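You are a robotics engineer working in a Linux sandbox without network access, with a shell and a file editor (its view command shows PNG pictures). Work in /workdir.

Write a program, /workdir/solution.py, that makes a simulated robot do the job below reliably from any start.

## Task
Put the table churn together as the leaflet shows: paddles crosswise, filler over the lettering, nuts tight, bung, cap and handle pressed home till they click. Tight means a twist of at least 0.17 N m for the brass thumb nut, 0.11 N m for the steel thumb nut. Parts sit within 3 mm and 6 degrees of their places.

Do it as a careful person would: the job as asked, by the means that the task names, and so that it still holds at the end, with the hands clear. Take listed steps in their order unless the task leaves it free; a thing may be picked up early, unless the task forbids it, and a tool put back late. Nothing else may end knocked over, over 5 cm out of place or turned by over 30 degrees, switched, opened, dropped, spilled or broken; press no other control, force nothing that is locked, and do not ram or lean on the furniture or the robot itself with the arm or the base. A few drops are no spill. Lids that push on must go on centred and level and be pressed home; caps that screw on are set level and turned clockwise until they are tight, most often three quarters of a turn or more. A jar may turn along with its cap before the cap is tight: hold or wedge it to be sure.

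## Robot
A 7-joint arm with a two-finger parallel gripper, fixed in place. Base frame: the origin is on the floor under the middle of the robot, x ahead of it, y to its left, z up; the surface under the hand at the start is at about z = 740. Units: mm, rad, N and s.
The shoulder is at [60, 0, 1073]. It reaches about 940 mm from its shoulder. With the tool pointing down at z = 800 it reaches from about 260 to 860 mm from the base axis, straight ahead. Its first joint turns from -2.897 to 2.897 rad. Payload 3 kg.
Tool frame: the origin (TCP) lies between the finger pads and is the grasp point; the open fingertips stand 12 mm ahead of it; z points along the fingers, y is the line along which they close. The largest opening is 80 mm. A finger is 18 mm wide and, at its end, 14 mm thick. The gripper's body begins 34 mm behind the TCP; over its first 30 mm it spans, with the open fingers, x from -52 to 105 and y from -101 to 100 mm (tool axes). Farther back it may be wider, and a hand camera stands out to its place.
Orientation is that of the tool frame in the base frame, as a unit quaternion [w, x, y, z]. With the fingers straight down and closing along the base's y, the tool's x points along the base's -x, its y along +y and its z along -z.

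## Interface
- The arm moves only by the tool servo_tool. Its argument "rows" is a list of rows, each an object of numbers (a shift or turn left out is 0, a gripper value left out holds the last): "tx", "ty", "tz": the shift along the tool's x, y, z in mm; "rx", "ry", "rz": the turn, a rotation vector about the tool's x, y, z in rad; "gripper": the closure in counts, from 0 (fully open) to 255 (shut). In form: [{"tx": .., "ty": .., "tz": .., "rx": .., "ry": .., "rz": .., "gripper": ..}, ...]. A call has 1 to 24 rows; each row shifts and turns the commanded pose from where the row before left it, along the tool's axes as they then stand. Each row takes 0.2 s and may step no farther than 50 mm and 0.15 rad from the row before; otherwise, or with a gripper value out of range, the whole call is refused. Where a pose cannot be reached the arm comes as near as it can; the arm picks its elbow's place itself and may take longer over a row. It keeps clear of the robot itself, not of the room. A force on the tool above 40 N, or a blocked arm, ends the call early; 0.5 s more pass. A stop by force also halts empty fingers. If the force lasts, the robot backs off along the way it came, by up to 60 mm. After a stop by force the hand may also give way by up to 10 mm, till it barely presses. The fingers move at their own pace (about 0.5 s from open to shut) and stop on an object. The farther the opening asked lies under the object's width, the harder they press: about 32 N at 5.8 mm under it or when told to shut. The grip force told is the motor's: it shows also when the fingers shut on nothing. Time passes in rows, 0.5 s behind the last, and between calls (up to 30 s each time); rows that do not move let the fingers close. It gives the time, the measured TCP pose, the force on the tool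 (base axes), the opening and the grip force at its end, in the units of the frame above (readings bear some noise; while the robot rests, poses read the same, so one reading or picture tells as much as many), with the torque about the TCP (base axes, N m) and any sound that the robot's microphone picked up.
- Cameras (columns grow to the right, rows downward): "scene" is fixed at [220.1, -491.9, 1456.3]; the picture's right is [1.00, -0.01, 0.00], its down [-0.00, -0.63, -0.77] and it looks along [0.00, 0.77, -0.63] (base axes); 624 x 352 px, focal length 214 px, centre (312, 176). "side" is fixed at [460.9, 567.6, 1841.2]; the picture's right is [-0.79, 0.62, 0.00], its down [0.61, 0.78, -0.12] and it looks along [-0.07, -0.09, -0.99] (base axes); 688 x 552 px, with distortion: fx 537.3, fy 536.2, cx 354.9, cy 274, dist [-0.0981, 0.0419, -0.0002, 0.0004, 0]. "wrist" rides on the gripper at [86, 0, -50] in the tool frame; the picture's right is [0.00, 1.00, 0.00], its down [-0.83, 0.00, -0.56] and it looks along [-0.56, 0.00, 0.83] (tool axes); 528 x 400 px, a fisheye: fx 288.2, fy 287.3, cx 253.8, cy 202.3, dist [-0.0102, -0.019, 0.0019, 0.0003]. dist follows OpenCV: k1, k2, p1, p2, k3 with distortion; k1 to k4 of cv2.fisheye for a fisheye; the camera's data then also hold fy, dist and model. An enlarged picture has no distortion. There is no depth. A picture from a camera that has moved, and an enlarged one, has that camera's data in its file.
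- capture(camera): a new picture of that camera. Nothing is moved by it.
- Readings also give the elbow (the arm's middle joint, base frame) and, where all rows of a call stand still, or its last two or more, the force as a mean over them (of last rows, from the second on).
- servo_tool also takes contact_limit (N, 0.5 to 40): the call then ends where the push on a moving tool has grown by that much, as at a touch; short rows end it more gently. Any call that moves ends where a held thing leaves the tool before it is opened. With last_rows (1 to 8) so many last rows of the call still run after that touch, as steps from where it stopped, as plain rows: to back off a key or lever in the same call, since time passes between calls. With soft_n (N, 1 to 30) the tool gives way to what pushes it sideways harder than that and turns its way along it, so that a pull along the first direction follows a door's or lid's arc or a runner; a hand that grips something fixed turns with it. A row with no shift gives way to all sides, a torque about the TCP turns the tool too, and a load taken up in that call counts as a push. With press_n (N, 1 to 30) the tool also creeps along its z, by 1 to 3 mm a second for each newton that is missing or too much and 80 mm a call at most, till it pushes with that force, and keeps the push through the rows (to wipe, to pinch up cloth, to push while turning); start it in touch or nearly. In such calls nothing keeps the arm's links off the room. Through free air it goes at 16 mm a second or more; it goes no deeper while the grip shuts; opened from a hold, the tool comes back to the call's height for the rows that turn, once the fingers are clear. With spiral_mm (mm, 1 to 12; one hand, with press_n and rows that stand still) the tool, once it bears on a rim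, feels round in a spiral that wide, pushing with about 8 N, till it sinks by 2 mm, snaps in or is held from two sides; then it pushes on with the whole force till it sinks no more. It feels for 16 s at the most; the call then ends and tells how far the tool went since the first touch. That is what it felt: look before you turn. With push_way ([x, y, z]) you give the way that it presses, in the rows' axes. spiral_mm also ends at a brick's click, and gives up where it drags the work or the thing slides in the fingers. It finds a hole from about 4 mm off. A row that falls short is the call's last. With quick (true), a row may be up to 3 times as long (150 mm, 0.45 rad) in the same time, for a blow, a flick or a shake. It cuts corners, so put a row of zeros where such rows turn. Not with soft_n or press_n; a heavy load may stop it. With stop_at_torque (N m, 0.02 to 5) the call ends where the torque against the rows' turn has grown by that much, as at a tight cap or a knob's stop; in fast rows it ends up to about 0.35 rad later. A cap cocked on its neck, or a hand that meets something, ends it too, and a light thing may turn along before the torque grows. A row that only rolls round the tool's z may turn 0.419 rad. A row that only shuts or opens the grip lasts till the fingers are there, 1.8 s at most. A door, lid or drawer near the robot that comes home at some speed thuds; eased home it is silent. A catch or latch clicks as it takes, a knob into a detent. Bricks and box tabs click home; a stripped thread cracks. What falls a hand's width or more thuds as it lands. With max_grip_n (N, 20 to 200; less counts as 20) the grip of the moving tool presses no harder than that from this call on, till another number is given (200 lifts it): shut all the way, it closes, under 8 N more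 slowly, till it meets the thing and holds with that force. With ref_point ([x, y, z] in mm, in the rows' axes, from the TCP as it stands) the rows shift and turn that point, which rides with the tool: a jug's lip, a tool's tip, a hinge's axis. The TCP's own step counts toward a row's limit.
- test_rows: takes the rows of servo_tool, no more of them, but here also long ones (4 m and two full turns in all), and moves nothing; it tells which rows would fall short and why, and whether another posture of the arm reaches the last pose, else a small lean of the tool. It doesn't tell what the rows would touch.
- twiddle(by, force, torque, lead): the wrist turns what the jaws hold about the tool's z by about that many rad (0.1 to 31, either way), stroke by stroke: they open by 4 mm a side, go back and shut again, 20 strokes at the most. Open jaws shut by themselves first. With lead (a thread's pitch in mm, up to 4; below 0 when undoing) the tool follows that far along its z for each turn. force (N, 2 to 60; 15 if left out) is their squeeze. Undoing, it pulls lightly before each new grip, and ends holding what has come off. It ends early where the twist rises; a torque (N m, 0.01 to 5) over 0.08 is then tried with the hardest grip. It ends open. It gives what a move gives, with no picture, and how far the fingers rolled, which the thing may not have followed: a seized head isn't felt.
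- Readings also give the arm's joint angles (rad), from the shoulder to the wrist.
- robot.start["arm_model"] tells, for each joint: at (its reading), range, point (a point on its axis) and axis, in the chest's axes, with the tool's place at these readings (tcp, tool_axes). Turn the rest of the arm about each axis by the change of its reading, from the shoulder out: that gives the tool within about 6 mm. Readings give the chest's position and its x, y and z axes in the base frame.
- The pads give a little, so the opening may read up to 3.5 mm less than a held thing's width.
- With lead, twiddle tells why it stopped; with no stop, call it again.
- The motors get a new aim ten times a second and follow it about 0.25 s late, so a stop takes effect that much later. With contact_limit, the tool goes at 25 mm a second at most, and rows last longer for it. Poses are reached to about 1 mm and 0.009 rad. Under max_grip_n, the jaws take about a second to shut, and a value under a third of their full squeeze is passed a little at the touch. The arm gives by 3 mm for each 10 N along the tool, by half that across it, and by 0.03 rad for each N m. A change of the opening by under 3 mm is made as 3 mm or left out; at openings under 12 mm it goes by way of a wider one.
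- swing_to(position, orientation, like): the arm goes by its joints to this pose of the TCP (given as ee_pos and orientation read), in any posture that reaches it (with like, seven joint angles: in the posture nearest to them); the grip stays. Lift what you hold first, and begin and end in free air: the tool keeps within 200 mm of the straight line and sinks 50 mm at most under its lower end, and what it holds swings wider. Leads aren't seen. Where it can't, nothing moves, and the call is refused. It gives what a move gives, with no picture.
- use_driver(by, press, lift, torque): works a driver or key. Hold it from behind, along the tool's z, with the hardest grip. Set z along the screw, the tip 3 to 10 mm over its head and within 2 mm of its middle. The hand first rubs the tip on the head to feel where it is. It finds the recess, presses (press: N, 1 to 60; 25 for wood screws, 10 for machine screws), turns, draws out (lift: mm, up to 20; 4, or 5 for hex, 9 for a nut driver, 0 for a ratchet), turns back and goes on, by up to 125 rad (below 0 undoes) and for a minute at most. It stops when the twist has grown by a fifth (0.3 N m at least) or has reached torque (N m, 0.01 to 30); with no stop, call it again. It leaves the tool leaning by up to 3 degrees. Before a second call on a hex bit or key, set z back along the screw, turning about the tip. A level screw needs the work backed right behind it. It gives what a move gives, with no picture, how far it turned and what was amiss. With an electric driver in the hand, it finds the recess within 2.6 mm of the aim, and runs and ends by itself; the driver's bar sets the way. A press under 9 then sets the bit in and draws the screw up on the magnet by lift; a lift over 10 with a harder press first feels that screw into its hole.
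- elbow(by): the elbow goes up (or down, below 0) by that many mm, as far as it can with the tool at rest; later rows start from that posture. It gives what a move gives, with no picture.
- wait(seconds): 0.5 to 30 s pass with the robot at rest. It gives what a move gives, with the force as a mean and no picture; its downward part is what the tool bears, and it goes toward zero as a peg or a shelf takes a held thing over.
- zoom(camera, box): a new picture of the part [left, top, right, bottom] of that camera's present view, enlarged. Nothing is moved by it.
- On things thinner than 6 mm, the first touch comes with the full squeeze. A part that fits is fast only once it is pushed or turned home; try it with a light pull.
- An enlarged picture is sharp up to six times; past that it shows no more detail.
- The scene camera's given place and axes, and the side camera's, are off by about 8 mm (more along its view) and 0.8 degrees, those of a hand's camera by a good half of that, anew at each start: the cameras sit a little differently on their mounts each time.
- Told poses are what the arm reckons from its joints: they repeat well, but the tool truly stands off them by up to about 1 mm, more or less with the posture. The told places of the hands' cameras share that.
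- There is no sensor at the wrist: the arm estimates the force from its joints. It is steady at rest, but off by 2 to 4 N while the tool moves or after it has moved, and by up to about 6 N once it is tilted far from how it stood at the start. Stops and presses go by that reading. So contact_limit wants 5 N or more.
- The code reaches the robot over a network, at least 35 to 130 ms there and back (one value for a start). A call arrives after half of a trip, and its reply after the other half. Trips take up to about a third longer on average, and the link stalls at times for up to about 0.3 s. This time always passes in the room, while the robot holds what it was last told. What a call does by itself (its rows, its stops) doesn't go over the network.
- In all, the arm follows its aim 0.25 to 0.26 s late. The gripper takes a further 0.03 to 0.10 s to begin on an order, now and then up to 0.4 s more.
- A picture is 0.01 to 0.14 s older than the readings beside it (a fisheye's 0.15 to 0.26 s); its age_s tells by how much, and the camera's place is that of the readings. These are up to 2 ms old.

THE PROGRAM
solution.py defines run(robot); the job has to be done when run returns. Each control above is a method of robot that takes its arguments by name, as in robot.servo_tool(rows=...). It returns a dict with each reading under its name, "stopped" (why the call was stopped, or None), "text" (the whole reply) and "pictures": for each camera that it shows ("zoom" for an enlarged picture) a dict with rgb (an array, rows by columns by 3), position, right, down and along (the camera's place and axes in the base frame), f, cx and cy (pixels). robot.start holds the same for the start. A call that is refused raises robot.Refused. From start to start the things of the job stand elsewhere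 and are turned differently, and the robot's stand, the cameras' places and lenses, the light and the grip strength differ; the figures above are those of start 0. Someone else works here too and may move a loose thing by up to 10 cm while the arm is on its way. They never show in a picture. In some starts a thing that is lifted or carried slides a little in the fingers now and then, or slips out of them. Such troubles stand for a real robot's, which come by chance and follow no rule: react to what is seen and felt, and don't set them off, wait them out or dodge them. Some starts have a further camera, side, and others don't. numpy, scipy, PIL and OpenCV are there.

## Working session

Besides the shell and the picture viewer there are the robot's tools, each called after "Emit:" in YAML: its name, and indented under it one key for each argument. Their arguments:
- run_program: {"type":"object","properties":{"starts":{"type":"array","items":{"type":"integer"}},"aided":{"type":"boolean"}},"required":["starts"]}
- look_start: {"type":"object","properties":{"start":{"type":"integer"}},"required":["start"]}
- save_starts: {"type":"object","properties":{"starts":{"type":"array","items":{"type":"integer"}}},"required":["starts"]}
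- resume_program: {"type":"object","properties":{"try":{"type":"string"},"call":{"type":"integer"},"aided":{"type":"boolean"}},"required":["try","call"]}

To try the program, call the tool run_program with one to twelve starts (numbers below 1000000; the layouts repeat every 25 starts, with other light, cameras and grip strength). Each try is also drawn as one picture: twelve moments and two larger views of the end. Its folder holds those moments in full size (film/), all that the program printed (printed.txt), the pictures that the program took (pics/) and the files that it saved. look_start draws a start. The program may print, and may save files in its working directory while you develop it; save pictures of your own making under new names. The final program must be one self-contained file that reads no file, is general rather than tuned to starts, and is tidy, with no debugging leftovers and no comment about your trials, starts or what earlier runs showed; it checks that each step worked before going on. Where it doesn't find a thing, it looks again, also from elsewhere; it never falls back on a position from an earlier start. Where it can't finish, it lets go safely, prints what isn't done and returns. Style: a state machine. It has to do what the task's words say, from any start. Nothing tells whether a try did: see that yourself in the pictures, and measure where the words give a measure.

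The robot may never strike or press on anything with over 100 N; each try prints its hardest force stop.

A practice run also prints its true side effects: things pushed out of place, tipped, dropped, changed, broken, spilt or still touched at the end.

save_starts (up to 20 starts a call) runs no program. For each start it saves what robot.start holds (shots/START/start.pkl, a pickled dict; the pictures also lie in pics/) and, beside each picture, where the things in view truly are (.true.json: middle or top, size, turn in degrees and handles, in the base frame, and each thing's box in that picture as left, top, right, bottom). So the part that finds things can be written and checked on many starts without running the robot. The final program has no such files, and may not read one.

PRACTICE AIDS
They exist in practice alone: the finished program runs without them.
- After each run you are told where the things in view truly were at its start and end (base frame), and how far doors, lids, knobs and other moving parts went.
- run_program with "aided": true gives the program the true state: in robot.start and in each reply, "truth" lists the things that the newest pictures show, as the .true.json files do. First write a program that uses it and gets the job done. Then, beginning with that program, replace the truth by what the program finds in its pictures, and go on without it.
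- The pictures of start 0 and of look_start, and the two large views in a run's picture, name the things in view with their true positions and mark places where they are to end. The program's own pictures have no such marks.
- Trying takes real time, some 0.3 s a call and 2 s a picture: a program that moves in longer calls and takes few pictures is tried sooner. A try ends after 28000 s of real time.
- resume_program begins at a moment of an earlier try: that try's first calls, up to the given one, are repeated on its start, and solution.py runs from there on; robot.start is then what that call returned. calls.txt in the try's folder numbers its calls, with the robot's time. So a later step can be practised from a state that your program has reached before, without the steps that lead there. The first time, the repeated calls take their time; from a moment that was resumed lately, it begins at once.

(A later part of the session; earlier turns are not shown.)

```bash
cd /workdir; sed -n 300,604p src/p6_job.py
```

```text
                    shape.hides(apply(inverse(frame), centre[None]), apply(inverse(frame), eye), 8)[0] for shape, frame in others)):
                self.go(tool)
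                return arm.look(points, None if self.held is None else (self.part.kind.shape, self.held))
        raise Trouble('there is no place to look from')

    # ------------------------------------------------------------ taking stock

    def sweep(self, shift):
        """Wide pictures from straight above: a near ring all round, then a far ring over the table."""
        arm, views = self.arm, []

        def stand(distance, angle):
            return arm.viewpoint(place_at(angle, distance), 400, angle + QUARTER, 0.05)

        def ring(distance, angles):
            for angle in sorted(angles, reverse=bool(bearing(arm.tool[:3, 3]) > np.mean(angles))):
                self.go(stand(distance, angle))
                views.append(arm.look())

        arm.grip(OPEN)
        arm.unwind()
        ring(570, np.linspace(-0.9, 1.8, 6) + shift)
        self.white = table_white(views)
        table = TableMap(views, self.white)
        ring(760, [a for a in spaced(-1.2, 2.0, 0.4) + shift if table.cover(box_round(place_at(a, 650), 60)).mean() < 0.6])
        return views

    def missing(self):
        kinds = [CROCK, HOLDER] + [step.kind for step in STEPS]
        for thing in self.things:
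            kinds.remove(thing.kind)
        return kinds

    def identify(self, patches, kinds=None):
        """Looks closely at each patch and shares the kinds out among them: by default all that are missing but the spindle."""
        kinds = kinds or [kind for kind in self.missing() if kind is not SPINDLE]
        known = [(t.kind.shape, t.frame) for t in self.things]
        frames, scores = {}, np.zeros((len(patches), len(kinds)))
        for row, patch in enumerate(patches):
            area, centre = len(patch) * TableMap.CELL ** 2, patch.mean(0)
            fitting = [kind for kind in dict.fromkeys(kinds) if 0.55 * kind.area - 200 < area < 4 * kind.area + 1500 * self.surveys ** 2]
            if fitting:
                size = max(12 + np.abs(patch - centre).max(), 105 * (SPINDLE in kinds))
                points = box_round(centre + 0.4 * size * Z, np.array([1, 1, 0.5]) * size)
                view = self.look_at(points, 380, bearing(centre) + 0.8, 0.35, known)
            for kind in fitting:
                frames[row, kind], scores[row, [k is kind for k in kinds]] = recognise(
                    view, kind, patch, self.white, known, self.surveys > 1)
        for row, column in zip(*linear_sum_assignment(scores ** 2, maximize=True)):
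            if scores[row, column] > (0.5 if kinds[column] is SPINDLE else 0.36):
                self.things.append(Thing(kinds[column], frames[row, kinds[column]], kinds[column] is CROCK))
                self.table.explain(self.things[-1])

    def find_spindle(self):
        """Looks for the spindle in its holder, in its bearing and then on the table."""
        holder, crock = self.first(HOLDER), self.on_churn(CROCK)
        for spindle in (Thing(SPINDLE, shifted(holder.frame, HOLDER_FLOOR * Z)), Thing(SPINDLE, shifted(crock.frame, FOOT * Z), True)):
            self.things.append(spindle)
            if not self.calibrated:
                return
            points, yaw = outline(SPINDLE.shape, spindle.frame, 35), bearing(spindle.place) + 0.8 * self.attempts
            if self.measure_spindle(spindle, [self.look_at(points, 270, yaw + a, 0.35) for a in (0, 1.0)]):
                self.part = spindle
                return
            self.things.remove(spindle)
        self.identify(self.table.patches() + self.table.patches(at_edges=True), [SPINDLE])

    def follow_churn(self):
        """Measures the churn from above; if it has been moved, it is first sought from farther up."""
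        def seen(half, distance, reach, swing):
            top, yaw = self.on_churn(CROCK).place + RIM * Z, yaw_of(self.arm.tool @ DOWN) + 0.8 * self.attempts
            view = self.look_at(box_round(top, np.array([half, half, 12])), distance, yaw, 0.1)
            return self.measure_churn([view], reach, swing)

        if not (seen(90, 250, 12, 0.2) or seen(200, 400, 130, QUARTER) and seen(90, 250, 12, 0.2)):
            raise Trouble('the churn is not found')

    # ------------------------------------------------------------ measuring

    def measure_loose(self, thing, views, reach=7.0):
        """Fits a thing that lies near where it was last seen."""
        kind, others = thing.kind, self.in_the_way(thing)
        if kind is SPINDLE and tilt_of(thing.frame) < 0.5:
            return self.measure_spindle(thing, views)
        spread, middle = freedom(kind, thing.frame), standing(apply(thing.frame, kind.shape.middle), 0)
        starts = [middle @ turn(Z, a) @ inverse(middle) @ thing.frame for a in (spaced(-0.28, 0.28, 0.04) if spread[5] > FIXED else [0])]
        frame, agreed = locate_part(views, kind, starts, reach, spread, others)
        if agreed >= SURE:
            thing.frame = frame
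        return agreed >= SURE

    def measure_spindle(self, spindle, views):
        """Fits the spindle, which leans and turns about its foot in holder or bearing."""
        stand, floor = (self.on_churn(CROCK), FOOT) if spindle.mounted else (self.first(HOLDER), HOLDER_FLOOR)
        if not spindle.mounted and not self.measure_loose(stand, views):
            return False
        upright = standing((*stand.place[:2], TABLE + floor), yaw_of(spindle.frame))
        foot = pose(apply(upright, 12 * Z))
        shape, others = SPINDLE.shape, self.in_the_way(spindle)
        frame, agreed = upright, 0.0
        for play in (0.025,) if self.on_churn(LID) else (0.06, 0.14):
            if agreed < SURE + 0.08:
                leans = spaced(-1.2 * play, 1.2 * play, max(0.012, play / 8))
                starts = [foot @ pose(axes=rotation((a, b, 0))) @ inverse(foot) @ spun(upright, c)
                          for a in leans for b in leans for c in SPINDLE.turns(24)]
                found = locate(views, shape, starts, 1.0, (0.5, 0.5, 0.5, play, play, 1.0), others, count=5, pivot=foot)
                frame, agreed = max((frame, agreed), found, key=lambda item: item[1])
        if agreed >= SURE:
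            frame = frame @ turn(Z, -QUARTER * round(yaw_of(inverse(spindle.frame) @ frame) / QUARTER))
            carry(self.on_spindle() if spindle.mounted else [spindle], frame @ inverse(spindle.frame))
        return agreed >= SURE

    def measure_wheel(self, views):
        """Fits the wheel, which turns on its post."""
        wheel = self.on_churn(WHEEL)
        starts = [spun(wheel.frame, a) for a in around(60)]
        frame, agreed = locate_part(views, WHEEL, starts, 1.0, (0.6, 0.6, 0.6, 0.01, 0.01, 1.0), self.in_the_way(wheel))
        if agreed >= SURE:
            wheel.frame = frame
        return agreed >= SURE

    def measure_held(self):
        """Fits the part between the fingers."""
        kind, tool = self.part.kind, self.arm.tool
        view = self.arm.look(outline(kind.shape, tool @ self.held, 5))
        tool = view.tool
        prior = tool @ self.held
        starts = [tool @ turn(Y, a) @ self.held for a in (0, -0.06, 0.06, -0.14, 0.14)]
        spin = 0.1 if kind.symmetry else FIXED
        frame, agreed = locate([view], kind.shape, starts, 5.0, (0.6, 0.6, 1.0, 0.015, 0.05, spin), (),
                               (tool[:3, 1], tool[:3, 2]), pivot=tool, prior=prior)
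        if agreed >= SURE:
            self.held = inverse(tool) @ frame
        return agreed >= SURE

    def measure_churn(self, views, reach=6.0, swing=0.08):
        """Fits the churn by its lid or crock and moves all that is mounted along with it."""
        body = self.on_churn(LID) or self.on_churn(CROCK)
        place = (*body.place[:2], TABLE + LID_SEAT * (body.kind is LID))
        starts = [standing(place, yaw_of(body.frame) + a) for a in spaced(-swing, swing, 0.04)]
        frame, agreed = locate(views, body.kind.shape, starts, reach, (FREE, FREE, 0.5, 0.001, 0.001, 1.0), self.in_the_way(body))
        if agreed >= SURE:
            carry(self.churn(), frame @ inverse(body.frame))
        return agreed >= SURE

    # ------------------------------------------------------------ states

    def survey(self):
        """Maps the table and finds each thing that is not known or no longer where it was."""
        views = self.sweep(0.13 * (self.surveys % 3))
        self.surveys += 1
        if not self.calibrated:
            self.pads = pad_view(views)
            calibrate_on_pads(self.pads)
        self.table = TableMap(views, self.white)
        if self.on_churn(CROCK):
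            self.follow_churn()
        gone = [t for t in self.things if not t.mounted and self.table.cover(t.cloud).mean() < 0.6]
        self.things = [t for t in self.things if t not in gone]
        for thing in self.things:
            self.table.explain(thing)
        self.identify([patch for patch in self.table.patches()[::-1] if len(patch) > 1000])
        self.identify(self.table.patches() + [footprint(t) for t in gone if not self.table.cover(t.cloud).any()])
        self.identify(self.table.patches(at_edges=True)[::-1])
        self.scenery = self.table.scenery()
        if self.missing() == [SPINDLE]:
            self.find_spindle()
        if self.missing():
            raise Trouble(f'not found: {", ".join(kind.name for kind in self.missing())}')
        if not self.calibrated:
            return State.STUDY_CROCK
        return State.SECURE if self.part in self.churn() else State.FIND

    def study_crock(self):
        """Calibrates the camera on the fingers and the crock, and finds the side with the lettering."""
        arm, crock = self.arm, self.on_churn(CROCK)
        near = yaw_of(crock.frame) + QUARTER
        near += np.pi * (abs(wrapped(near - bearing(crock.place))) > QUARTER)
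        points = outline(CROCK.shape, crock.frame, 8)
        views = [self.look_at(points, 255, near + a, slant) for a, slant in ((0, 0.9), (1.9, 0.6), (-1.9, 0.1))]
        starts = [spun(crock.frame, a) for a in np.linspace(-0.1, 0.1, 5)]
        frame, _ = locate(views[-1:], CROCK.shape, starts, 14, others=self.in_the_way(crock))
        crock.frame, agreed = calibrate(views, self.pads, CROCK.shape, frame)
        if agreed < SURE:
            raise Trouble('the crock is not where it was seen')
        sides = [crock.frame, spun(crock.frame, np.pi)]
        blue = [max([share for view in views if (share := lettering(view, side, self.in_the_way(crock))) is not None],
                    default=None) for side in sides]
        if blue == [None, None]:
            raise Trouble("the crock's sides are not seen")
        crock.frame = sides[np.argmax([0.03 if share is None else share for share in blue])]
        self.calibrated = True
        return State.NEXT_STEP

    def next_step(self):
        if self.index == len(STEPS):
            return State.FINISH
        self.attempts, self.moves, self.part = 0, 0, None
        return State.FIND

    def find(self):
        """Chooses the part, and how to take it: at once, after setting it down anew or after sliding the churn."""
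        self.part = min((t for t in self.things if t.kind is self.step.kind and not t.mounted), key=lambda t: distance_out(t.place))
        self.moves += 1
        if self.moves > 16:
            print(f'{self.step.name}: the part does not come to stand well')
            return State.FINISH
        if not within_reach(self.on_churn(CROCK).frame):
            return State.SHIFT_CHURN
        self.grasp = self.direct_grasp(self.part.frame)
        if self.grasp:
            return State.PICK
        self.grasp, self.landing = self.plan_restaging() or (None, None)
        return State.RESTAGE if self.grasp else State.SHIFT_CHURN

    def close_on(self, grasp):
        """Moves in along the fingers and shuts them."""
        arm = self.arm
        arm.move(backed_off(grasp.tool, 25), rest=1)
        arm.move(grasp.tool, speed=8)
        reached = arm.tool
        arm.grip(0)
        if not -4 < arm.opening - grasp.width < 1.5:
            raise Trouble(f'the fingers closed to {arm.opening} mm')
        return reached

    def shift_churn(self):
        """Slides the churn by a lug."""
        arm = self.arm
        self.follow_churn()
        self.grasp, shift = self.plan_shift()
        arm.grip(self.grasp.width + PLAY)
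        self.go(backed_off(self.grasp.tool, HOVER))
        self.close_on(self.grasp)
        arm.move(shifted(arm.tool, shift), speed=4)
        carry(self.churn(), pose(shift))
        arm.grip(self.grasp.width + PLAY)
        arm.move(backed_off(arm.tool, HOVER), speed=10, rest=0)
        self.follow_churn()
        return State.FIND

    def take(self):
        """Measures the part, a lying one from above too, and grips and lifts it, unless it lies the other way round."""
        part, arm, grasp, before = self.part, self.arm, self.grasp, self.part.frame
        points = outline(part.kind.shape, before, 35 if part.kind is SPINDLE else 10)
        arm.grip(grasp.width + PLAY)
        views = [self.look_at(points, 300, yaw_of(grasp.tool @ DOWN), 0.1, self.in_the_way(part))] if tilt_of(before) > 0.5 else []
        self.go(shifted(backed_off(grasp.tool, 25), (HOVER - 25) * Z))
        if not self.measure_loose(part, [*views, arm.look(points)]):
            raise Trouble('the part is not where it was seen')
        if gap(before, part.frame)[1] > 1:
            return False
        tool = part.frame @ inverse(before) @ grasp.tool
        if part.kind is not SPINDLE or tilt_of(before) > 0.5:
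            tool = spun(pose((*tool[:2, 3], grasp.tool[2, 3]), grasp.tool[:3, :3]), yaw_of(part.frame @ inverse(before)))
        self.held = inverse(self.close_on(Grasp(tool, grasp.width, 0))) @ part.frame
        self.lift()
        return True

    def at_churn(self):
        """Whether the held part is on the churn or just over it."""
        offset = (self.arm.tool @ self.held)[:3, 3] - self.on_churn(CROCK).place
        return np.hypot(*offset[:2]) < 95 and offset[2] < FOOT + SPINDLE_LENGTH

    def churn_stands(self):
        """Whether one picture from where the hand is shows the churn standing on the table."""
        points = box_round(self.on_churn(CROCK).place + RIM * Z, np.array([70, 70, 20]))
        return self.measure_churn([self.arm.look(points, (self.part.kind.shape, self.held))])

    def lift(self):
        """Lifts the held part a little; one that sticks or brings the churn along is left where it was."""
        arm, part, start, at_churn = self.arm, self.part, self.arm.tool, self.at_churn()
        way = (start @ self.held)[:3, 2] if tilt_of(start @ self.held) < UPRIGHT else Z
        watched = at_churn and self.churn_stands()
        if arm.feel(shifted(start, 30 * way), 12, 3) or watched and not self.churn_stands():
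            arm.feel(start, 28, 1.5)
            self.let_go()
            if at_churn:
                self.note_mounted(part.frame)
            raise Trouble('the part is stuck')

    def put_down(self, end):
        """Sets the held part on the table in that pose and backs off."""
        arm, part = self.arm, self.part
        self.go(shifted(end @ inverse(self.held), 30 * Z))
        if self.measure_held() and part.kind.symmetry == 0:
            end = end @ turn(Z, yaw_of(inverse(end) @ arm.tool @ self.held))
        tool = end @ inverse(self.held)
        arm.move(shifted(tool, max(8, 5 - height_over_table(tool, arm.opening)) * Z), speed=10)
        arm.feel(shifted(tool, -6 * Z), 5)
        arm.move(shifted(arm.tool, 1.2 * Z), rest=2)
        self.let_go()
        part.frame = settled(part.kind, part.frame)
        arm.move(backed_off(arm.tool, 25), speed=8, rest=0)
        arm.move(shifted(arm.tool, 30 * Z), rest=0)

    def put_back(self):
        """Sets the held part down as it was taken up, on a free spot."""
        end = next(self.landings(self.part.frame, self.held, self.grasp.width, self.free_spots()[self.attempts % 4:]), None)
        if end is None:
            raise Trouble('there is no room to set the part down')
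        self.put_down(end)

    def lower_here(self):
        """Lets go of the held part where it first touches on its way straight down."""
```

```bash
cd /workdir; cat src/p3_arm.py src/p4_parts.py
```

```text
# ---------------------------------------------------------------- the arm

SHOULDER = np.array([60.0, 0.0, 1073.0])
UPPER_ARM, FOREARM, FULL_STRETCH, EASY_STRETCH = 326.6, 392.8, 712.0, 700.0
TWIST_RANGE = (-2.0, 3.57)
DOWN = turn(Y, np.pi)
OPEN, TIPS = 80.0, 12.0
SINKING = 10.0      # mm a row: slow enough for a force stop to be gentle
UPPER_HAND = (Block((20, 94), (-18, 18), (-90, -45)), Block((94, 107), (-18, 18), (-90, -60)),
              Block((-52, -20), (-50, 50), (-100, -45)), Block((-62, 62), (-104, 104), (-150, -100)))


def bearing(point):
    return np.arctan2(point[1] - SHOULDER[1], point[0] - SHOULDER[0])


def distance_out(point):
    return np.hypot(point[0] - SHOULDER[0], point[1] - SHOULDER[1])


def place_at(angle, distance, z=TABLE):
    return SHOULDER * (1, 1, 0) + distance * heading(angle) + z * Z


def pointing_down(place, yaw, lean=0.0):
    """A tool pose; at yaw = bearing the camera is on the robot's side, and a lean lowers it."""
    return standing(place, yaw) @ turn(Y, -lean) @ DOWN


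def arm_points(tool):
    """Flange, wrist and elbow with the elbow up, and the way along which the forearm turns."""
    along = tool[:3, 2]
    flange = tool[:3, 3] - 207 * along
    out = heading(bearing(flange))
    wrist = flange - 88 * unit(np.cross(along, np.cross(Z, out)))
    span = np.linalg.norm(wrist - SHOULDER)
    slope = np.arcsin((wrist[2] - SHOULDER[2]) / span)
    slope -= np.arccos(min(1, (span ** 2 + FOREARM ** 2 - UPPER_ARM ** 2) / (2 * span * FOREARM)))
    elbow = wrist - FOREARM * (np.cos(slope) * out + np.sin(slope) * Z)
    return flange, wrist, elbow, np.cos(slope - 0.21) * out + np.sin(slope - 0.21) * Z


def stretch(tool):
    return np.linalg.norm(arm_points(tool)[1] - SHOULDER)


def to_polar(tool):
    """Bearing, distance, height, twist about the vertical and the two tilts of a tool pose."""
    place = tool[:3, 3]
    axes = (turn(Z, -bearing(place)) @ tool @ DOWN)[:3, :3]
    tilt = unit(np.cross(Z, axes[:, 2])) * tilt_of(axes)
    twist = wrapped(yaw_of(rotation(-tilt) @ axes) - np.mean(TWIST_RANGE)) + np.mean(TWIST_RANGE)
    return np.array([bearing(place), distance_out(place), place[2], twist, *tilt[:2]])


def from_polar(polar):
    angle, distance, z, twist, *tilt = polar
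    return standing(place_at(angle, distance, z), angle) @ pose(axes=rotation([*tilt, 0])) @ turn(Z, twist) @ DOWN


def wrist_angles(tool):
    """The wrist's bend, as a sine that is 0 where it is straight, and how much of its roll is left either way."""
    flange, _, _, forearm = arm_points(tool)
    side, hinge, twist = heading(bearing(flange) + QUARTER), np.cross(forearm, tool[:3, 2]), to_polar(tool)[3]
    bend = hinge @ side
    hinge += max(0, 0.05 - bend) * side
    roll = twist + wrapped(np.arctan2(-tool[:3, 0] @ hinge, tool[:3, 1] @ hinge) - twist)
    return bend, min(min(roll, twist) - TWIST_RANGE[0], TWIST_RANGE[1] - max(roll, twist))


def in_reach(tool, limit=FULL_STRETCH, least=(-0.35, 0.0)):
    """Whether the arm takes that pose within that stretch and with at least those wrist angles."""
    return 270 < stretch(tool) <= limit and all(np.greater(wrist_angles(tool), least))


def drawn_in(tool, limit):
    """The pose moved toward the shoulder's axis as far as the arm is too short for it."""
    for _ in range(3):
        tool = shifted(tool, -max(stretch(tool) - limit, 0) * heading(bearing(tool[:3, 3])))
    return tool


def arc(start, goal, limit):
    """The way round the shoulder from start to goal."""
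    a, b = to_polar(start), to_polar(goal)
    b[0] = a[0] + wrapped(b[0] - a[0])
    return lambda share: drawn_in(from_polar(a + share * (b - a)), limit)


def straight(start, goal):
    swing = rotation_vector(start[:3, :3].T @ goal[:3, :3])
    return lambda share: pose(start[:3, 3] + share * (goal[:3, 3] - start[:3, 3]), start[:3, :3] @ rotation(share * swing))


def gap(a, b):
    """Distance and angle between two poses."""
    return np.linalg.norm(a[:3, 3] - b[:3, 3]), np.linalg.norm(rotation_vector(a[:3, :3].T @ b[:3, :3]))


def rows_through(poses):
    steps = [inverse(a) @ b for a, b in zip(poses, poses[1:])]
    return [dict(zip(('tx', 'ty', 'tz', 'rx', 'ry', 'rz'), map(float, (*s[:3, 3], *rotation_vector(s[:3, :3])))))
            for s in steps]


def grip_row(opening):
    return {'gripper': round(255 * (1 - min(opening, OPEN) / OPEN))}


@lru_cache(maxsize=None)
def hand_boxes(opening):
    return np.array([(b.x, b.y, b.z) for b in (*hand_shape(opening).solids, *UPPER_HAND)], float)


def height_over_table(tool, opening):
    return tool[2, 3] + (hand_boxes(round(opening)) * tool[2, :3, None]).min(2).sum(1).min() - TABLE


def clearance(tool, opening, cloud, load=None):
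    """The least distance of hand, wrist and load from the obstacle points and the table, up to 22 mm."""
    boxes, least = hand_boxes(round(opening)), height_over_table(tool, opening) + 1
    if load is not None:
        boxes = np.concatenate([boxes, [np.c_[load.min(0), load.max(0)]]])
        least = min(least, apply(tool, load)[:, 2].min() - TABLE)
    local = apply(inverse(tool), cloud)
    for axis, low, high in zip(range(3), boxes[..., 0].min(0), boxes[..., 1].max(0)):
        local = local[abs(local[:, axis] - (low + high) / 2) < (high - low) / 2 + 22]
    outside = np.maximum(np.maximum(boxes[..., 0] - local[:, None], local[:, None] - boxes[..., 1]), 0)
    least = min(least, np.sqrt((outside ** 2).sum(2).min(initial=22 ** 2)))
    joints = [tool[:3, 3] - 150 * tool[:3, 2], *arm_points(tool)[:3]] if least > 0 else []
    for a, b, radius in zip(joints, joints[1:], (55, 65, 75)):
        high = cloud[cloud[:, 2] > min(a[2], b[2]) - radius - 22] - a
        share = np.clip(high @ (b - a) / ((b - a) @ (b - a)), 0, 1)[:, None]
        least = min(least, np.linalg.norm(high - share * (b - a), axis=1).min(initial=1e3) - radius)
    return least


class Arm:
    """Moves the robot and takes its pictures."""

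    def __init__(self, robot):
        self.robot, self.clicks = robot, 0
        self.lens = robot.start['pictures']['wrist']
        self._note(robot.start)
        self.told_mount = inverse(self.tool) @ self._camera(self.lens)
        if 'arm_model' in robot.start:
            axes = squared_up(np.array(robot.start['arm_model']['tool_axes']) @ robot.start['chest axes']).T
            self.told_mount = inverse(pose(self.tool[:3, 3], axes)) @ self._camera(self.lens)
        self.mount = self.told_mount.copy()

    @staticmethod
    def _camera(picture):
        return pose(picture['position'], squared_up([picture['right'], picture['down'], picture['along']]).T)

    def _note(self, reply):
        w, x, y, z = reply['orientation']
        self.reply, self.tool = reply, pose(reply['ee_pos'], Rotation.from_quat([x, y, z, w]).as_matrix())
        self.opening = reply['grip_width']
        self.clicks += 'snap' in str(reply.get('heard')) or 'click' in str(reply.get('heard'))

    def call(self, control, **arguments):
        try:
            self._note(getattr(self.robot, control)(**arguments))
        except self.robot.Refused as refusal:
            raise Trouble(f'{control} was refused: {refusal}') from refusal
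        if 'left the tool' in str(self.reply['stopped']):
            raise Trouble('the part has slipped out of the fingers')
        return self.reply

    def grip(self, opening):
        self.call('servo_tool', rows=[grip_row(opening), {}])

    def spin(self, start, angle, opening):
        """One stroke on a free-running nut: back to the start, shut, turn clockwise and open."""
        count, back = int(np.ceil(angle / 0.4)), yaw_of(inverse(self.tool) @ start)
        rows = [{'rz': float(back / count)}] * count + rows_through([self.tool @ turn(Z, back), start])
        rows += [{}, grip_row(0)] + [{'rz': float(angle / count)}] * count + [{}, {}, grip_row(opening)]
        if stopped := self.call('servo_tool', rows=rows)['stopped']:
            raise Trouble(f'the nut was not turned: {stopped}')

    def follow(self, path, speed=42.0, rest=1):
        """Runs along a path in free air, easing in and out and sinking slowly; speed is in mm a row."""
        shares = np.linspace(0, 1, 17)
        poses = [path(share) for share in shares]
        steps = [(*gap(a, b), a[2, 3] - b[2, 3]) for a, b in zip(poses, poses[1:])]
        costs = np.r_[0, np.cumsum(np.divide(steps, (speed, 0.13, SINKING)).max(1) + 1e-6)]
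        calls = int(np.ceil(costs[-1] / 17))
        paces = np.r_[0, 0.25, 0.6, np.ones(max(0, int(np.ceil(costs[-1] / calls - 1.7)))), 0.6, 0.25]
        for index in range(calls):
            marks = np.interp((index + paces.cumsum() / paces.sum()) / calls * costs[-1], costs, shares)
            stopped = self.call('servo_tool', rows=rows_through([path(mark) for mark in marks]) + [{}] * rest)['stopped']
            if stopped:
                raise Trouble(f'a move was stopped: {stopped}')

    def move(self, goal, speed=20.0, rest=3):
        """Goes straight to the goal; after a full rest it has to be there."""
        for _ in range(2):
            self.follow(straight(self.tool, goal), speed, rest)
            if rest < 3 or max(np.divide(gap(self.tool, goal), (3.5, 0.035))) < 1:
                return
        raise Trouble('the arm fell short of its goal')

    def lift_elbow(self):
        if abs(self.reply['joint angles'][2]) > 0.6:
            self.call('elbow', by=60.0)

    def unwind(self):
        """Rises high over the table and goes by the joints into the plain posture with the elbow up, if there is a way."""
        angle = bearing(self.tool[:3, 3])
        goal = pointing_down(place_at(angle, 570, 1090), angle + 0.8)
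        self.move(drawn_in(shifted(self.tool, max(0, goal[2, 3] - self.tool[2, 3]) * Z), FULL_STRETCH), speed=30, rest=1)
        x, y, z, w = Rotation.from_matrix(goal[:3, :3]).as_quat().tolist()
        with suppress(Trouble):
            self.call('swing_to', position=goal[:3, 3].tolist(), orientation=[w, x, y, z],
                      like=[float(angle), 0.3, 0.0, 1.9, 0.0, 1.0, -0.8])

    def hop(self, goal, cloud, load):
        """Goes up, across and down, no higher than the obstacles ask, and tells whether it got there."""
        limit = max(EASY_STRETCH, min(stretch(self.tool), 718), stretch(goal))
        for height in max(self.tool[2, 3], goal[2, 3]) + np.arange(0, 320, 20):
            a, b = (shifted(end, (height - end[2, 3]) * Z) for end in (self.tool, goal))
            across = arc(a, b, limit)
            count = int(max(np.divide(gap(a, b), (14, 0.12)))) + 2
            if all(clearance(across(share), self.opening, cloud, load) > 12 for share in np.linspace(0, 1, count)):
                break
        for end in (across(0), across(1)):
            if max(np.divide(gap(self.tool, end), (2, 0.02))) > 1 and gap(end, goal)[0] > 8:
                self.follow(arc(self.tool, end, limit))
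                self.lift_elbow()
                if gap(self.tool, end)[0] > 60:
                    return False
        self.follow(arc(self.tool, goal, limit + 1), rest=3)
        self.lift_elbow()
        return max(np.divide(gap(self.tool, goal), (15, 0.08))) < 1

    def travel(self, goal, cloud, load=None):
        """Goes over the obstacles to the goal; where the joints are wound up, it unwinds them first."""
        joints = self.reply['joint angles']
        if abs(joints[2]) > 1.2 or abs(joints[4]) > 1.7 or not self.hop(goal, cloud, load):
            self.unwind()
            if not self.hop(goal, cloud, load):
                raise Trouble('the arm does not get there')

    def feel(self, goal, limit=7.0, step=1.0):
        """Creeps toward the goal and tells whether it touched something on the way."""
        count = max(1, int(np.ceil(max(np.divide(gap(self.tool, goal), (step, 0.02))))))
        path = straight(self.tool, goal)
        rows = rows_through([path(share) for share in np.linspace(0, 1, count + 1)])
        for end in range((count - 1) % 24 + 1, count + 1, 24):
            if self.call('servo_tool', rows=rows[max(0, end - 24):end], contact_limit=limit)['stopped']:
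                return True
        return False

    def push(self):
        """Pushes straight down, harder each time, till a click has been heard."""
        for force in (14.0, 20.0, 26.0, 32.0):
            if not self.clicks:
                depth = 9 + 0.6 * force
                self.feel(shifted(self.tool, -depth * Z), force, depth / 23)

    def viewpoint(self, target, distance, yaw, slant):
        """The tool pose that looks at the target from that far, slanted so much from the vertical."""
        tool = pointing_down(target, yaw, slant - tilt_of(self.mount))
        return shifted(tool, target - apply(tool @ self.mount, distance * Z))

    def look(self, points=None, load=None):
        """An enlarged picture that takes in the points, or the widest one; a load is a shape and its pose in the hand."""
        frame, size, middle = np.array(self.lens['rgb'].shape[1::-1]), 380.0, np.array([self.lens['cx'], self.lens['cy']])
        if points is not None:
            seen = apply(inverse(self.tool @ self.mount), points)
            off_axis = np.arctan2(np.linalg.norm(seen[:, :2], axis=1), seen[:, 2])
            pixels = np.clip(middle + self.lens['f'] * off_axis[:, None] * unit(seen[:, :2]), 0, frame)
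            size, middle = np.clip(np.ptp(pixels, axis=0).max(), 88, size), (pixels.min(0) + pixels.max(0)) / 2
        corner = np.clip(middle - size / 2, 0, frame - size)
        picture = self.robot.zoom(camera='wrist', box=[float(v) for v in (*corner, *(corner + size))])['pictures']['zoom']
        self.tool = pose(self.tool[:3, 3], (self._camera(picture) @ inverse(self.told_mount))[:3, :3])
        return View(picture, self.tool, self.opening, self.mount, load)


# ---------------------------------------------------------------- the parts and the leaflet's steps

@dataclass
class Pinch:
    """The line or face on which a leaning hand may take a part; with no axis to close along, it is round there."""
    low: tuple
    high: tuple
    width: float
    axis: np.ndarray = None
    play: float = 0.0       # how far off that axis the fingers may close on an upright part
    floor: float = 0.0      # the height of the part's own shoulder that the fingertips have to clear

    def points(self):
        return np.array(list(product(*[spaced(a, b, 1) for a, b in zip(self.low, self.high)])))


@dataclass(eq=False)
class Kind:
    """A sort of part and how it is gripped, in its own axes."""
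    name: str
    shape: Shape
    tint: tuple             # of its main body, against the table's colour
    area: float             # that it covers on the table
    symmetry: int = 0       # how often it matches itself in a turn; 0 if it is round
    width: float = 0.0      # between the fingers, for a grip from straight above
    grip: tuple = (0, 0)    # (x, z) of the tool's point in that grip
    grip_turns: int = 24    # how many ways round the fingers may take it so
    pinches: tuple = ()
    falls: tuple = ()       # (pitch, roll) of the other attitudes in which it comes to rest
    likeness: tuple = ()    # changes of pose after which it looks nearly the same

    def turns(self, count):
        """So many turns to the full circle, as far as they differ for this kind."""
        return around(max(1, count // self.symmetry), 2 * np.pi / self.symmetry) if self.symmetry else np.zeros(1)


def round_kind(name, shape, tint, area, width, grip, waist, falls, likeness=()):
    pinch = Pinch((0, 0, waist[0]), (0, 0, waist[1]), width)
    return Kind(name, shape, tint, area, 0, width, (0, grip), 24, (pinch,), falls, likeness)


def nut_kind(name, radius, height, tint, area, grip):
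    return round_kind(name, nut_shape(radius, height), tint, area, round(2 * radius - 0.6, 1), grip, (3, height),
                      (ON_SIDE, ON_HEAD), (pose(height * Z) @ turn(X, np.pi),))


PALE_WOOD, DARK_WOOD, BRASS, STEEL = (0.16, 0.3, -0.1), (0.46, 0.32, -0.9), (0.25, 0.65, -0.5), (0.03, 0.03, -0.4)
ON_SIDE, ON_HEAD = (QUARTER, 0), (np.pi, 0)
CROCK = Kind('crock', crock_shape(), (0.5, 0.42, -0.9), 14000, 2)
HOLDER = Kind('spindle holder', holder_shape(), (0.3, 0.28, -0.45), 3700, 4)
SPINDLE = Kind('spindle', spindle_shape(), STEEL, 1500, 4, 10, (0, 128), 4,
               (Pinch((0, -5, 110), (0, 5, 130), 10, X), Pinch((-5, 0, 110), (5, 0, 130), 10, Y)),
               ((1.61, 0), (1.75, 0)), (pose(158 * Z) @ turn(X, np.pi),))
PADDLE = Kind('paddle', paddle_shape(), PALE_WOOD, 1300, 2, 24, (0, 22), 2,
              (Pinch((0, 0, 6), (0, 0, 24), 24, Y, 0.5),
               *[Pinch((26 * side, 0, 0), (50 * side, 0, 24), 8, Y) for side in (-1, 1)],
               *[Pinch((26 * side, -4, 12), (50 * side, 4, 12), 24, Z) for side in (-1, 1)]),
              ((QUARTER, QUARTER), (QUARTER, QUARTER + 0.16), (QUARTER, QUARTER - 0.16), ON_SIDE))
LID = Kind('lid', lid_shape(), PALE_WOOD, 13500, 1, 26, (30, 21.5), 2,
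           (*[Pinch((15 * side, 0, 10), (35 * side, 0, BAR_TOP), 26, Y, 0, DISC_TOP) for side in (-1, 1)],
            Pinch((0, POST_Y, 24), (0, POST_Y, 41), 8, None, 0, BAR_TOP)))
WHEEL = Kind('wheel', wheel_shape(), (0.8, 0.15, -1.0), 3600, 1, 20, (0, 22), 2,
             (Pinch((0, 0, 8), (0, 0, WHEEL_HUB), 20, Y, 0.5, 6.5),), (), tuple(turn(Z, a) for a in around(4)[1:]))
PINION = Kind('pinion', pinion_shape(), BRASS, 600, 4, 21, (0, 22), 24, (Pinch((0, 0, 0), (0, 0, 20), 21, None, 0, 8),),
              (ON_SIDE, (QUARTER, 0.17), (QUARTER, 0.35), ON_HEAD), (turn(Z, -np.pi / 6), turn(Z, np.pi / 6)))
BRASS_NUT = nut_kind('brass nut', 11.45, 14, BRASS, 420, 16)
STEEL_NUT = nut_kind('steel nut', 10.45, 12, STEEL, 370, 15)
COLLAR = round_kind('collar', collar_shape(), DARK_WOOD, 550, 25.8, 15, (0, 14), (ON_SIDE,))
BUNG = round_kind('bung', bung_shape(), PALE_WOOD, 680, 29, 24, (8, 23), (ON_SIDE, ON_HEAD))
CAP = round_kind('cap', cap_shape(), (0.2, 0.1, -1.3), 280, 18, 16, (0, 13.5), (ON_SIDE, ON_HEAD))
HANDLE = round_kind('handle', handle_shape(), DARK_WOOD, 800, 21, 35, (24, 37), ((1.46, 0),))
STUD = stud_shape()


@dataclass(eq=False)
class Thing:
    kind: Kind
    frame: np.ndarray
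    mounted: bool = False
    slack: float = 0.0      # the turns that a nut can still make freely

    @property
    def place(self):
        return self.frame[:3, 3]

    @property
    def cloud(self):
        return apply(self.frame, self.kind.shape.cloud)


class Finish(Enum):
    REST = auto()       # set down on its seat
    SLIDE = auto()      # let go on the spindle, to slide down to its seat
    PRESS = auto()      # pressed home till it clicks
    RUN_DOWN = auto()   # turned till it nearly bears, so that the lid stays level
    TIGHTEN = auto()    # turned till it is tight, and its fellow after it


@dataclass
class Step:
    """A part goes to its seat on a base; it meets peg or hole at the height entry, both in the base's axes."""
    name: str
    kind: Kind
    base: Kind
    seat: tuple
    entry: float
    finish: Finish = Finish.REST
    proud: float = 0.0      # how far over its seat the fingers leave it
    torque: float = 0.0


HOLDER_FLOOR, FOOT, LID_SEAT = 4.3, 8.0, 100.0
STEPS = (
    Step('spindle', SPINDLE, CROCK, (0, 0, FOOT), BEARING_TOP),
    Step('first paddle', PADDLE, SPINDLE, (0, 0, FLANGE[1]), SPINDLE_LENGTH, Finish.SLIDE, 79),
    Step('collar', COLLAR, SPINDLE, (0, 0, FLANGE[1] + 24), SPINDLE_LENGTH, Finish.SLIDE, 62),
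    Step('second paddle', PADDLE, SPINDLE, (0, 0, FLANGE[1] + 38), SPINDLE_LENGTH, Finish.SLIDE, 41),
    Step('lid', LID, CROCK, (0, 0, LID_SEAT), FOOT + SPINDLE_LENGTH),
    Step('first brass nut', BRASS_NUT, LID, (STUD_X, 0, LUG_TOP), STUD_TOP - LID_SEAT, Finish.RUN_DOWN, 6.2),
    Step('second brass nut', BRASS_NUT, LID, (-STUD_X, 0, LUG_TOP), STUD_TOP - LID_SEAT, Finish.TIGHTEN, 6.2, 0.17),
    Step('bung', BUNG, LID, (0, FILLER_Y, 0), DISC_TOP, Finish.PRESS, 5),
    Step('pinion', PINION, SPINDLE, (0, 0, LID_SEAT + BAR_TOP - FOOT), SPINDLE_LENGTH),
    Step('cap', CAP, SPINDLE, (0, 0, 140), SPINDLE_LENGTH, Finish.PRESS, 2),
    Step('wheel', WHEEL, LID, (0, POST_Y, POST_BOSS), POST_TOP),
    Step('steel nut', STEEL_NUT, LID, (0, POST_Y, 43), POST_TOP, Finish.TIGHTEN, 6.2, 0.11),
    Step('handle', HANDLE, WHEEL, (CRANK_X, 0, CRANK_BOSS), CRANK_TOP, Finish.PRESS, 1),
)
```

```bash
cd /workdir; ls runs/034_start39 | head -20; grep -n "" runs/034_start39/log.txt | sed -n '/steel/,$p' | cut -c1-220 | head -150
```

```text
calls.txt
f0008_other.jpg
f0078_crock.jpg
f0083_spindle.jpg
f0090_crock.jpg
f0092_spindle.jpg
f0093_crock.jpg
f0103_crock.jpg
f0105_spindle.jpg
f0107_spindle.jpg
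f0112_paddle.jpg
f0119_crock.jpg
f0119_spindle.jpg
f0121_paddle.jpg
f0122_crock.jpg
f0122_spindle.jpg
f0134_crock.jpg
f0136_paddle.jpg
f0136_spindle.jpg
f0138_paddle.jpg
261:== pick [steel nut] call 530 t=1277 wall=1498
262:   #531 servo_tool  [162] p=[692.5, 366.9, 1019.8] F=[0.5, 0.8, -0.2] M=[-0.03, 0.05, 0.04] w=29.4  
263:   fit#536 steel nut 0.58 [688.68 106.62 740.44] yaw 0.0 tilt 0.0 (0.1s)
264:   fit#536 steel nut 0.18 [689.11 106.87 752.81] yaw 106.1 tilt 180.0 (0.1s)
265:   #539 servo_tool  [255] p=[689.1, 105.9, 754.2] F=[1.0, 1.1, 0.1] M=[-0.11, 0.06, 0.0] w=19.7  
266:== mount [steel nut] call 540 t=1302 wall=1516
267:   fit#545 steel nut 0.69 [681.66 378.97 911.92] yaw 73.8 tilt 0.6 (0.2s)
268:   held True [ -0.63  -0.11 -13.58] yaw -29.5 tilt 0.3 rot [0.005 0.002 0.   ] moved [ 0.63 -0.87 -0.28]
269:   fit#543 lid 0.51 [611.73 395.52 840.19] yaw -121.5 tilt 0.1 (0.3s)
270:   #550 servo_tool {'contact_limit': 7}  p=[651.0, 371.6, 903.0] F=[1.2, -0.5, 2.7] M=[-0.08, 0.02, 0.08] w=19.7  stopped in row 8: TOUCH
271:   proud [ 0.3 -0.5  0. ]
272:   #551 servo_tool  [162] p=[650.8, 371.8, 902.9] F=[1.1, 0.6, 1.8] M=[-0.06, 0.02, 0.05] w=29.8  
273:== secure [steel nut] call 552 t=1322 wall=1543
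274:   fit#555 lid 0.67 [611.68 396.13 840.23] yaw -121.3 tilt 0.0 (0.3s)
275:   #556 servo_tool  [158] p=[607.4, 422.8, 1004.1] F=[0.2, 0.7, 1.0] M=[-0.13, -0.01, 0.01] w=29.8  
276:   #560 servo_tool  [255, 158] p=[651.1, 371.7, 899.3] F=[0.4, 0.6, 0.7] M=[-0.02, 0.01, -0.07] w=29.8  
277:   #561 servo_tool  [255, 158] p=[651.1, 372.3, 899.6] F=[0.6, 0.9, 0.7] M=[0.0, -0.01, -0.03] w=30.2  
278:   #562 servo_tool  [255, 158] p=[650.6, 372.8, 899.9] F=[1.7, 1.3, 0.3] M=[-0.1, 0.1, 0.02] w=29.8  
279:   #563 servo_tool  [255, 158] p=[651.7, 372.3, 899.9] F=[0.4, 0.8, 0.1] M=[-0.05, 0.0, 0.0] w=30.2  
280:   #564 servo_tool  [255, 158] p=[650.5, 372.3, 899.8] F=[1.2, 1.1, 0.4] M=[-0.13, 0.06, 0.01] w=29.8  
281:   #565 servo_tool  [255, 158] p=[651.4, 371.4, 899.1] F=[0.4, 1.6, -0.1] M=[-0.18, -0.01, -0.01] w=30.2  
282:   #566 servo_tool  [255, 158] p=[650.8, 372.7, 900.3] F=[0.0, 1.2, 0.2] M=[-0.07, -0.01, 0.02] w=30.9  
283:   #567 servo_tool  [255, 158] p=[650.6, 371.9, 899.4] F=[0.9, 1.3, 1.2] M=[-0.21, -0.02, -0.04] w=30.2  
284:   #568 servo_tool  [255, 158] p=[651.1, 372.4, 899.8] F=[-0.2, 0.4, 1.1] M=[0.03, -0.09, -0.07] w=30.9  
285:   #569 servo_tool  [255, 158] p=[651.5, 372.2, 899.9] F=[0.7, 0.8, 0.0] M=[-0.07, -0.03, -0.05] w=30.0  
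286:   #570 servo_tool  [255, 158] p=[650.7, 372.4, 899.6] F=[1.0, 0.9, 0.8] M=[-0.04, 0.0, -0.06] w=30.9  
287:   #571 servo_tool  [255, 158] p=[651.1, 371.8, 900.0] F=[1.0, 0.6, -0.3] M=[-0.08, 0.01, 0.01] w=30.0  
288:   #572 servo_tool  [255, 158] p=[650.5, 373.1, 900.0] F=[0.6, 0.3, 0.5] M=[-0.02, -0.01, -0.08] w=30.7  
289:   #573 servo_tool  [255, 158] p=[651.5, 371.7, 898.8] F=[0.7, 0.8, 0.8] M=[-0.09, -0.01, 0.02] w=30.9  
290:   #574 servo_tool  [255, 158] p=[650.5, 372.2, 900.3] F=[0.6, 0.5, 1.3] M=[0.05, 0.05, -0.12] w=30.9  
291:   #575 servo_tool  [255, 158] p=[650.9, 372.3, 899.4] F=[-0.2, 0.3, 0.7] M=[0.07, -0.16, -0.07] w=30.9  
292:   #576 servo_tool  [255, 158] p=[651.4, 372.1, 899.6] F=[0.2, 0.9, -0.3] M=[-0.18, -0.03, -0.06] w=30.0  
293:   #577 servo_tool  [255, 158] p=[651.0, 372.5, 899.8] F=[1.7, 1.1, 0.2] M=[-0.1, 0.12, -0.11] w=30.9  
294:   #578 servo_tool  [255, 158] p=[650.5, 372.3, 899.3] F=[0.6, 0.2, 1.3] M=[0.01, -0.04, -0.04] w=30.9  
295:   #579 servo_tool  [255, 158] p=[651.7, 372.3, 900.8] F=[0.6, 1.0, 0.5] M=[-0.11, 0.0, 0.01] w=30.9  
296:   #580 servo_tool  [255, 158] p=[650.4, 372.2, 898.9] F=[0.2, 0.1, 0.3] M=[0.03, 0.0, 0.06] w=30.9  
297:   #581 servo_tool  [255, 158] p=[651.4, 372.0, 899.9] F=[0.4, 1.4, 1.3] M=[-0.01, -0.05, -0.03] w=30.9  
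298:   #582 servo_tool  [255, 158] p=[651.0, 372.5, 899.7] F=[1.2, 1.6, -0.2] M=[-0.19, -0.11, 0.03] w=30.9  
299:   #583 servo_tool  [255, 158] p=[651.0, 371.2, 899.9] F=[1.1, 0.7, 0.5] M=[-0.08, 0.02, -0.03] w=30.9  
300:steel nut: the nut does not get tight
301:== recover [steel nut] call 621 t=1640 wall=2524
302:   #622 wait {'seconds': 1.5}  p=[655.1, 373.2, 899.8] F=[0.3, 1.0, 1.9] M=[-0.07, -0.03, 0.02] w=12.6  
303:   #623 servo_tool  [162] p=[656.9, 372.4, 899.8] F=[4.2, 0.7, 1.9] M=[-0.22, -0.16, 0.04] w=28.8  
304:== rework [steel nut] call 624 t=1647 wall=2534
305:   fit#627 lid 0.17 [609.5  402.83 840.03] yaw -125.9 tilt 0.0 (0.3s)
306:   fit#630 lid 0.49 [624.34 378.44 840.09] yaw -125.4 tilt 0.0 (5.4s)
307:   fit#633 lid 0.71 [625.03 378.76 840.38] yaw -125.4 tilt 0.0 (0.3s)
308:   fit#635 steel nut 0.70 [662.53 352.26 883.34] yaw 69.6 tilt 0.2 (0.3s)
309:   check steel nut [ 0.12  0.05 -0.03] yaw -0.0 tilt 0.2
310:== secure [steel nut] call 638 t=1683 wall=2569
311:   fit#640 lid 0.62 [625.34 378.79 840.21] yaw -125.4 tilt 0.0 (0.3s)
312:   #641 servo_tool  [158] p=[649.9, 368.8, 1004.2] F=[1.0, 0.5, 0.7] M=[-0.11, -0.05, -0.02] w=29.4  
313:   #649 twiddle {'by': 1.4000000000000001, 'force': 25.0, 'torque': 0.1265, 'lead': 0.05}  p=[663.1, 351.9, 899.7] F=[1.0, 1.9, 0.7] M=[-0.18, 0.04, 0.12] w=32.1 {'fingers rolled': 0.384, 'strokes': 2} the twist at t
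314:   #651 twiddle {'by': 1.4000000000000001, 'force': 25.0, 'torque': 0.1595, 'lead': 0.05}  p=[663.4, 351.4, 899.9] F=[1.4, 1.2, 0.8] M=[-0.21, 0.04, -0.14] w=31.9 {'fingers rolled': 0.279, 'strokes': 2} the twist at 
315:== check [steel nut] call 652 t=1742 wall=2695
316:   fit#655 lid 0.63 [625.22 378.79 840.48] yaw -125.2 tilt 0.0 (0.3s)
317:   fit#657 steel nut 0.70 [662.97 352.25 883.09] yaw 69.8 tilt 0.3 (0.3s)
318:   check steel nut [ 0.05 -0.15 -0.38] yaw 0.0 tilt 0.3
319:== restage [handle] call 660 t=1760 wall=2711
320:   #661 servo_tool  [159] p=[647.3, 366.3, 998.0] F=[2.0, 0.2, 1.1] M=[-0.04, 0.11, -0.01] w=29.0  
321:   fit#665 handle 0.45 [428.   247.05 745.89] yaw -90.3 tilt 84.3 (0.3s)
322:   #671 servo_tool  [255] p=[428.8, 215.7, 756.8] F=[2.0, -0.6, 1.2] M=[0.05, 0.1, 0.09] w=19.7  
323:   fit#677 handle 0.81 [464.64 417.35 771.66] yaw -88.4 tilt 0.3 (0.1s)
324:   held True [ 20.62  -0.19 -23.74] yaw 178.6 tilt 52.0 rot [0.002 0.    0.   ] moved [ 0.04 -0.53 -2.29]
325:   #679 servo_tool {'contact_limit': 5}  p=[463.8, 422.5, 771.1] F=[2.3, -0.3, 2.4] M=[0.22, 0.13, -0.1] w=19.7  stopped in row 12: TOUCH
326:   #681 servo_tool  [159] p=[463.8, 422.6, 772.1] F=[2.2, -0.5, 1.3] M=[0.17, 0.07, -0.14] w=29.6  
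327:== pick [handle] call 683 t=1809 wall=2761
328:   #684 servo_tool  [159] p=[463.1, 442.1, 817.4] F=[1.5, 1.4, -0.4] M=[-0.28, 0.0, -0.24] w=29.6  
329:   fit#687 handle 0.64 [464.37 416.73 739.19] yaw -88.4 tilt 0.0 (0.2s)
330:   #690 servo_tool  [255] p=[464.4, 416.7, 774.8] F=[1.7, 0.1, 1.2] M=[-0.05, 0.03, 0.09] w=19.7  
331:== mount [handle] call 691 t=1824 wall=2775
332:   fit#697 handle 0.66 [662.61 349.54 920.81] yaw -100.3 tilt 0.3 (0.1s)
333:   held True [ -0.85  -0.13 -35.39] yaw -119.9 tilt 0.6 rot [0.   0.01 0.  ] moved [ 0.82 -0.11 -0.22]
334:   fit#695 lid 0.59 [625.2  378.6  840.03] yaw -125.3 tilt 0.1 (0.3s)
335:   fit#695 wheel 0.61 [662.43 352.05 862.77] yaw 110.7 tilt 0.1 (0.4s)
336:   fit#695 wheel 0.43 [662.43 352.06 862.94] yaw -160.2 tilt 0.0 (0.1s)
337:   fit#695 wheel 0.40 [662.39 352.04 862.9 ] yaw -69.8 tilt 0.4 (0.1s)
338:   fit#695 wheel 0.47 [662.33 352.07 862.99] yaw 20.4 tilt 0.4 (0.1s)
339:   #703 servo_tool {'contact_limit': 7}  p=[653.4, 378.7, 922.3] F=[2.7, 0.9, 2.2] M=[-0.14, 0.14, -0.04] w=19.7  stopped in row 24: TOUCH
340:   proud [ 0.3  0.6 -0.9]
341:   #704 servo_tool {'contact_limit': 14.0}  p=[653.8, 378.6, 920.7] F=[3.1, 1.4, 1.3] M=[-0.03, 0.27, -0.07] w=19.7 {'heard': 'snap'} stopped in row 13: TOUCH
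342:   #705 servo_tool  [159] p=[652.8, 377.9, 920.5] F=[1.8, 0.6, 0.5] M=[-0.13, 0.21, -0.03] w=29.6  
343:== secure [handle] call 706 t=1852 wall=2831
344:== check [handle] call 706 t=1852 wall=2831
345:   fit#709 lid 0.57 [625.49 379.04 840.46] yaw -125.3 tilt 0.0 (0.3s)
346:   fit#712 handle 0.69 [653.31 377.83 886.19] yaw -99.4 tilt 0.0 (0.2s)
347:   check handle [ 0.4   0.39 -1.  ] yaw 0.0 tilt 0.0
348:== finish [handle] call 714 t=1863 wall=2841
349:   #715 wait {'seconds': 1.5}  p=[649.9, 356.7, 1015.9] F=[1.5, 0.8, 0.1] M=[-0.1, 0.06, -0.09] w=29.6  
350:   #716 servo_tool  [159] p=[649.9, 356.7, 1015.9] F=[1.5, 0.9, 0.1] M=[-0.09, 0.06, -0.1] w=29.6  
351:   #718 wait {'seconds': 1.5}  p=[649.9, 356.7, 1015.9] F=[1.5, 0.8, 0.3] M=[-0.08, 0.06, -0.09] w=29.6  
352:   #719 servo_tool  [159] p=[649.9, 356.7, 1015.9] F=[1.4, 0.8, 0.2] M=[-0.08, 0.05, -0.08] w=29.6  
353:   #721 wait {'seconds': 1.5}  p=[649.9, 356.7, 1015.9] F=[1.6, 0.9, 0.2] M=[-0.1, 0.09, -0.09] w=29.6  
354:   #722 servo_tool  [159] p=[649.9, 356.7, 1015.9] F=[1.5, 0.9, 0.2] M=[-0.1, 0.09, -0.1] w=29.6  
355:The churn is put together.
```

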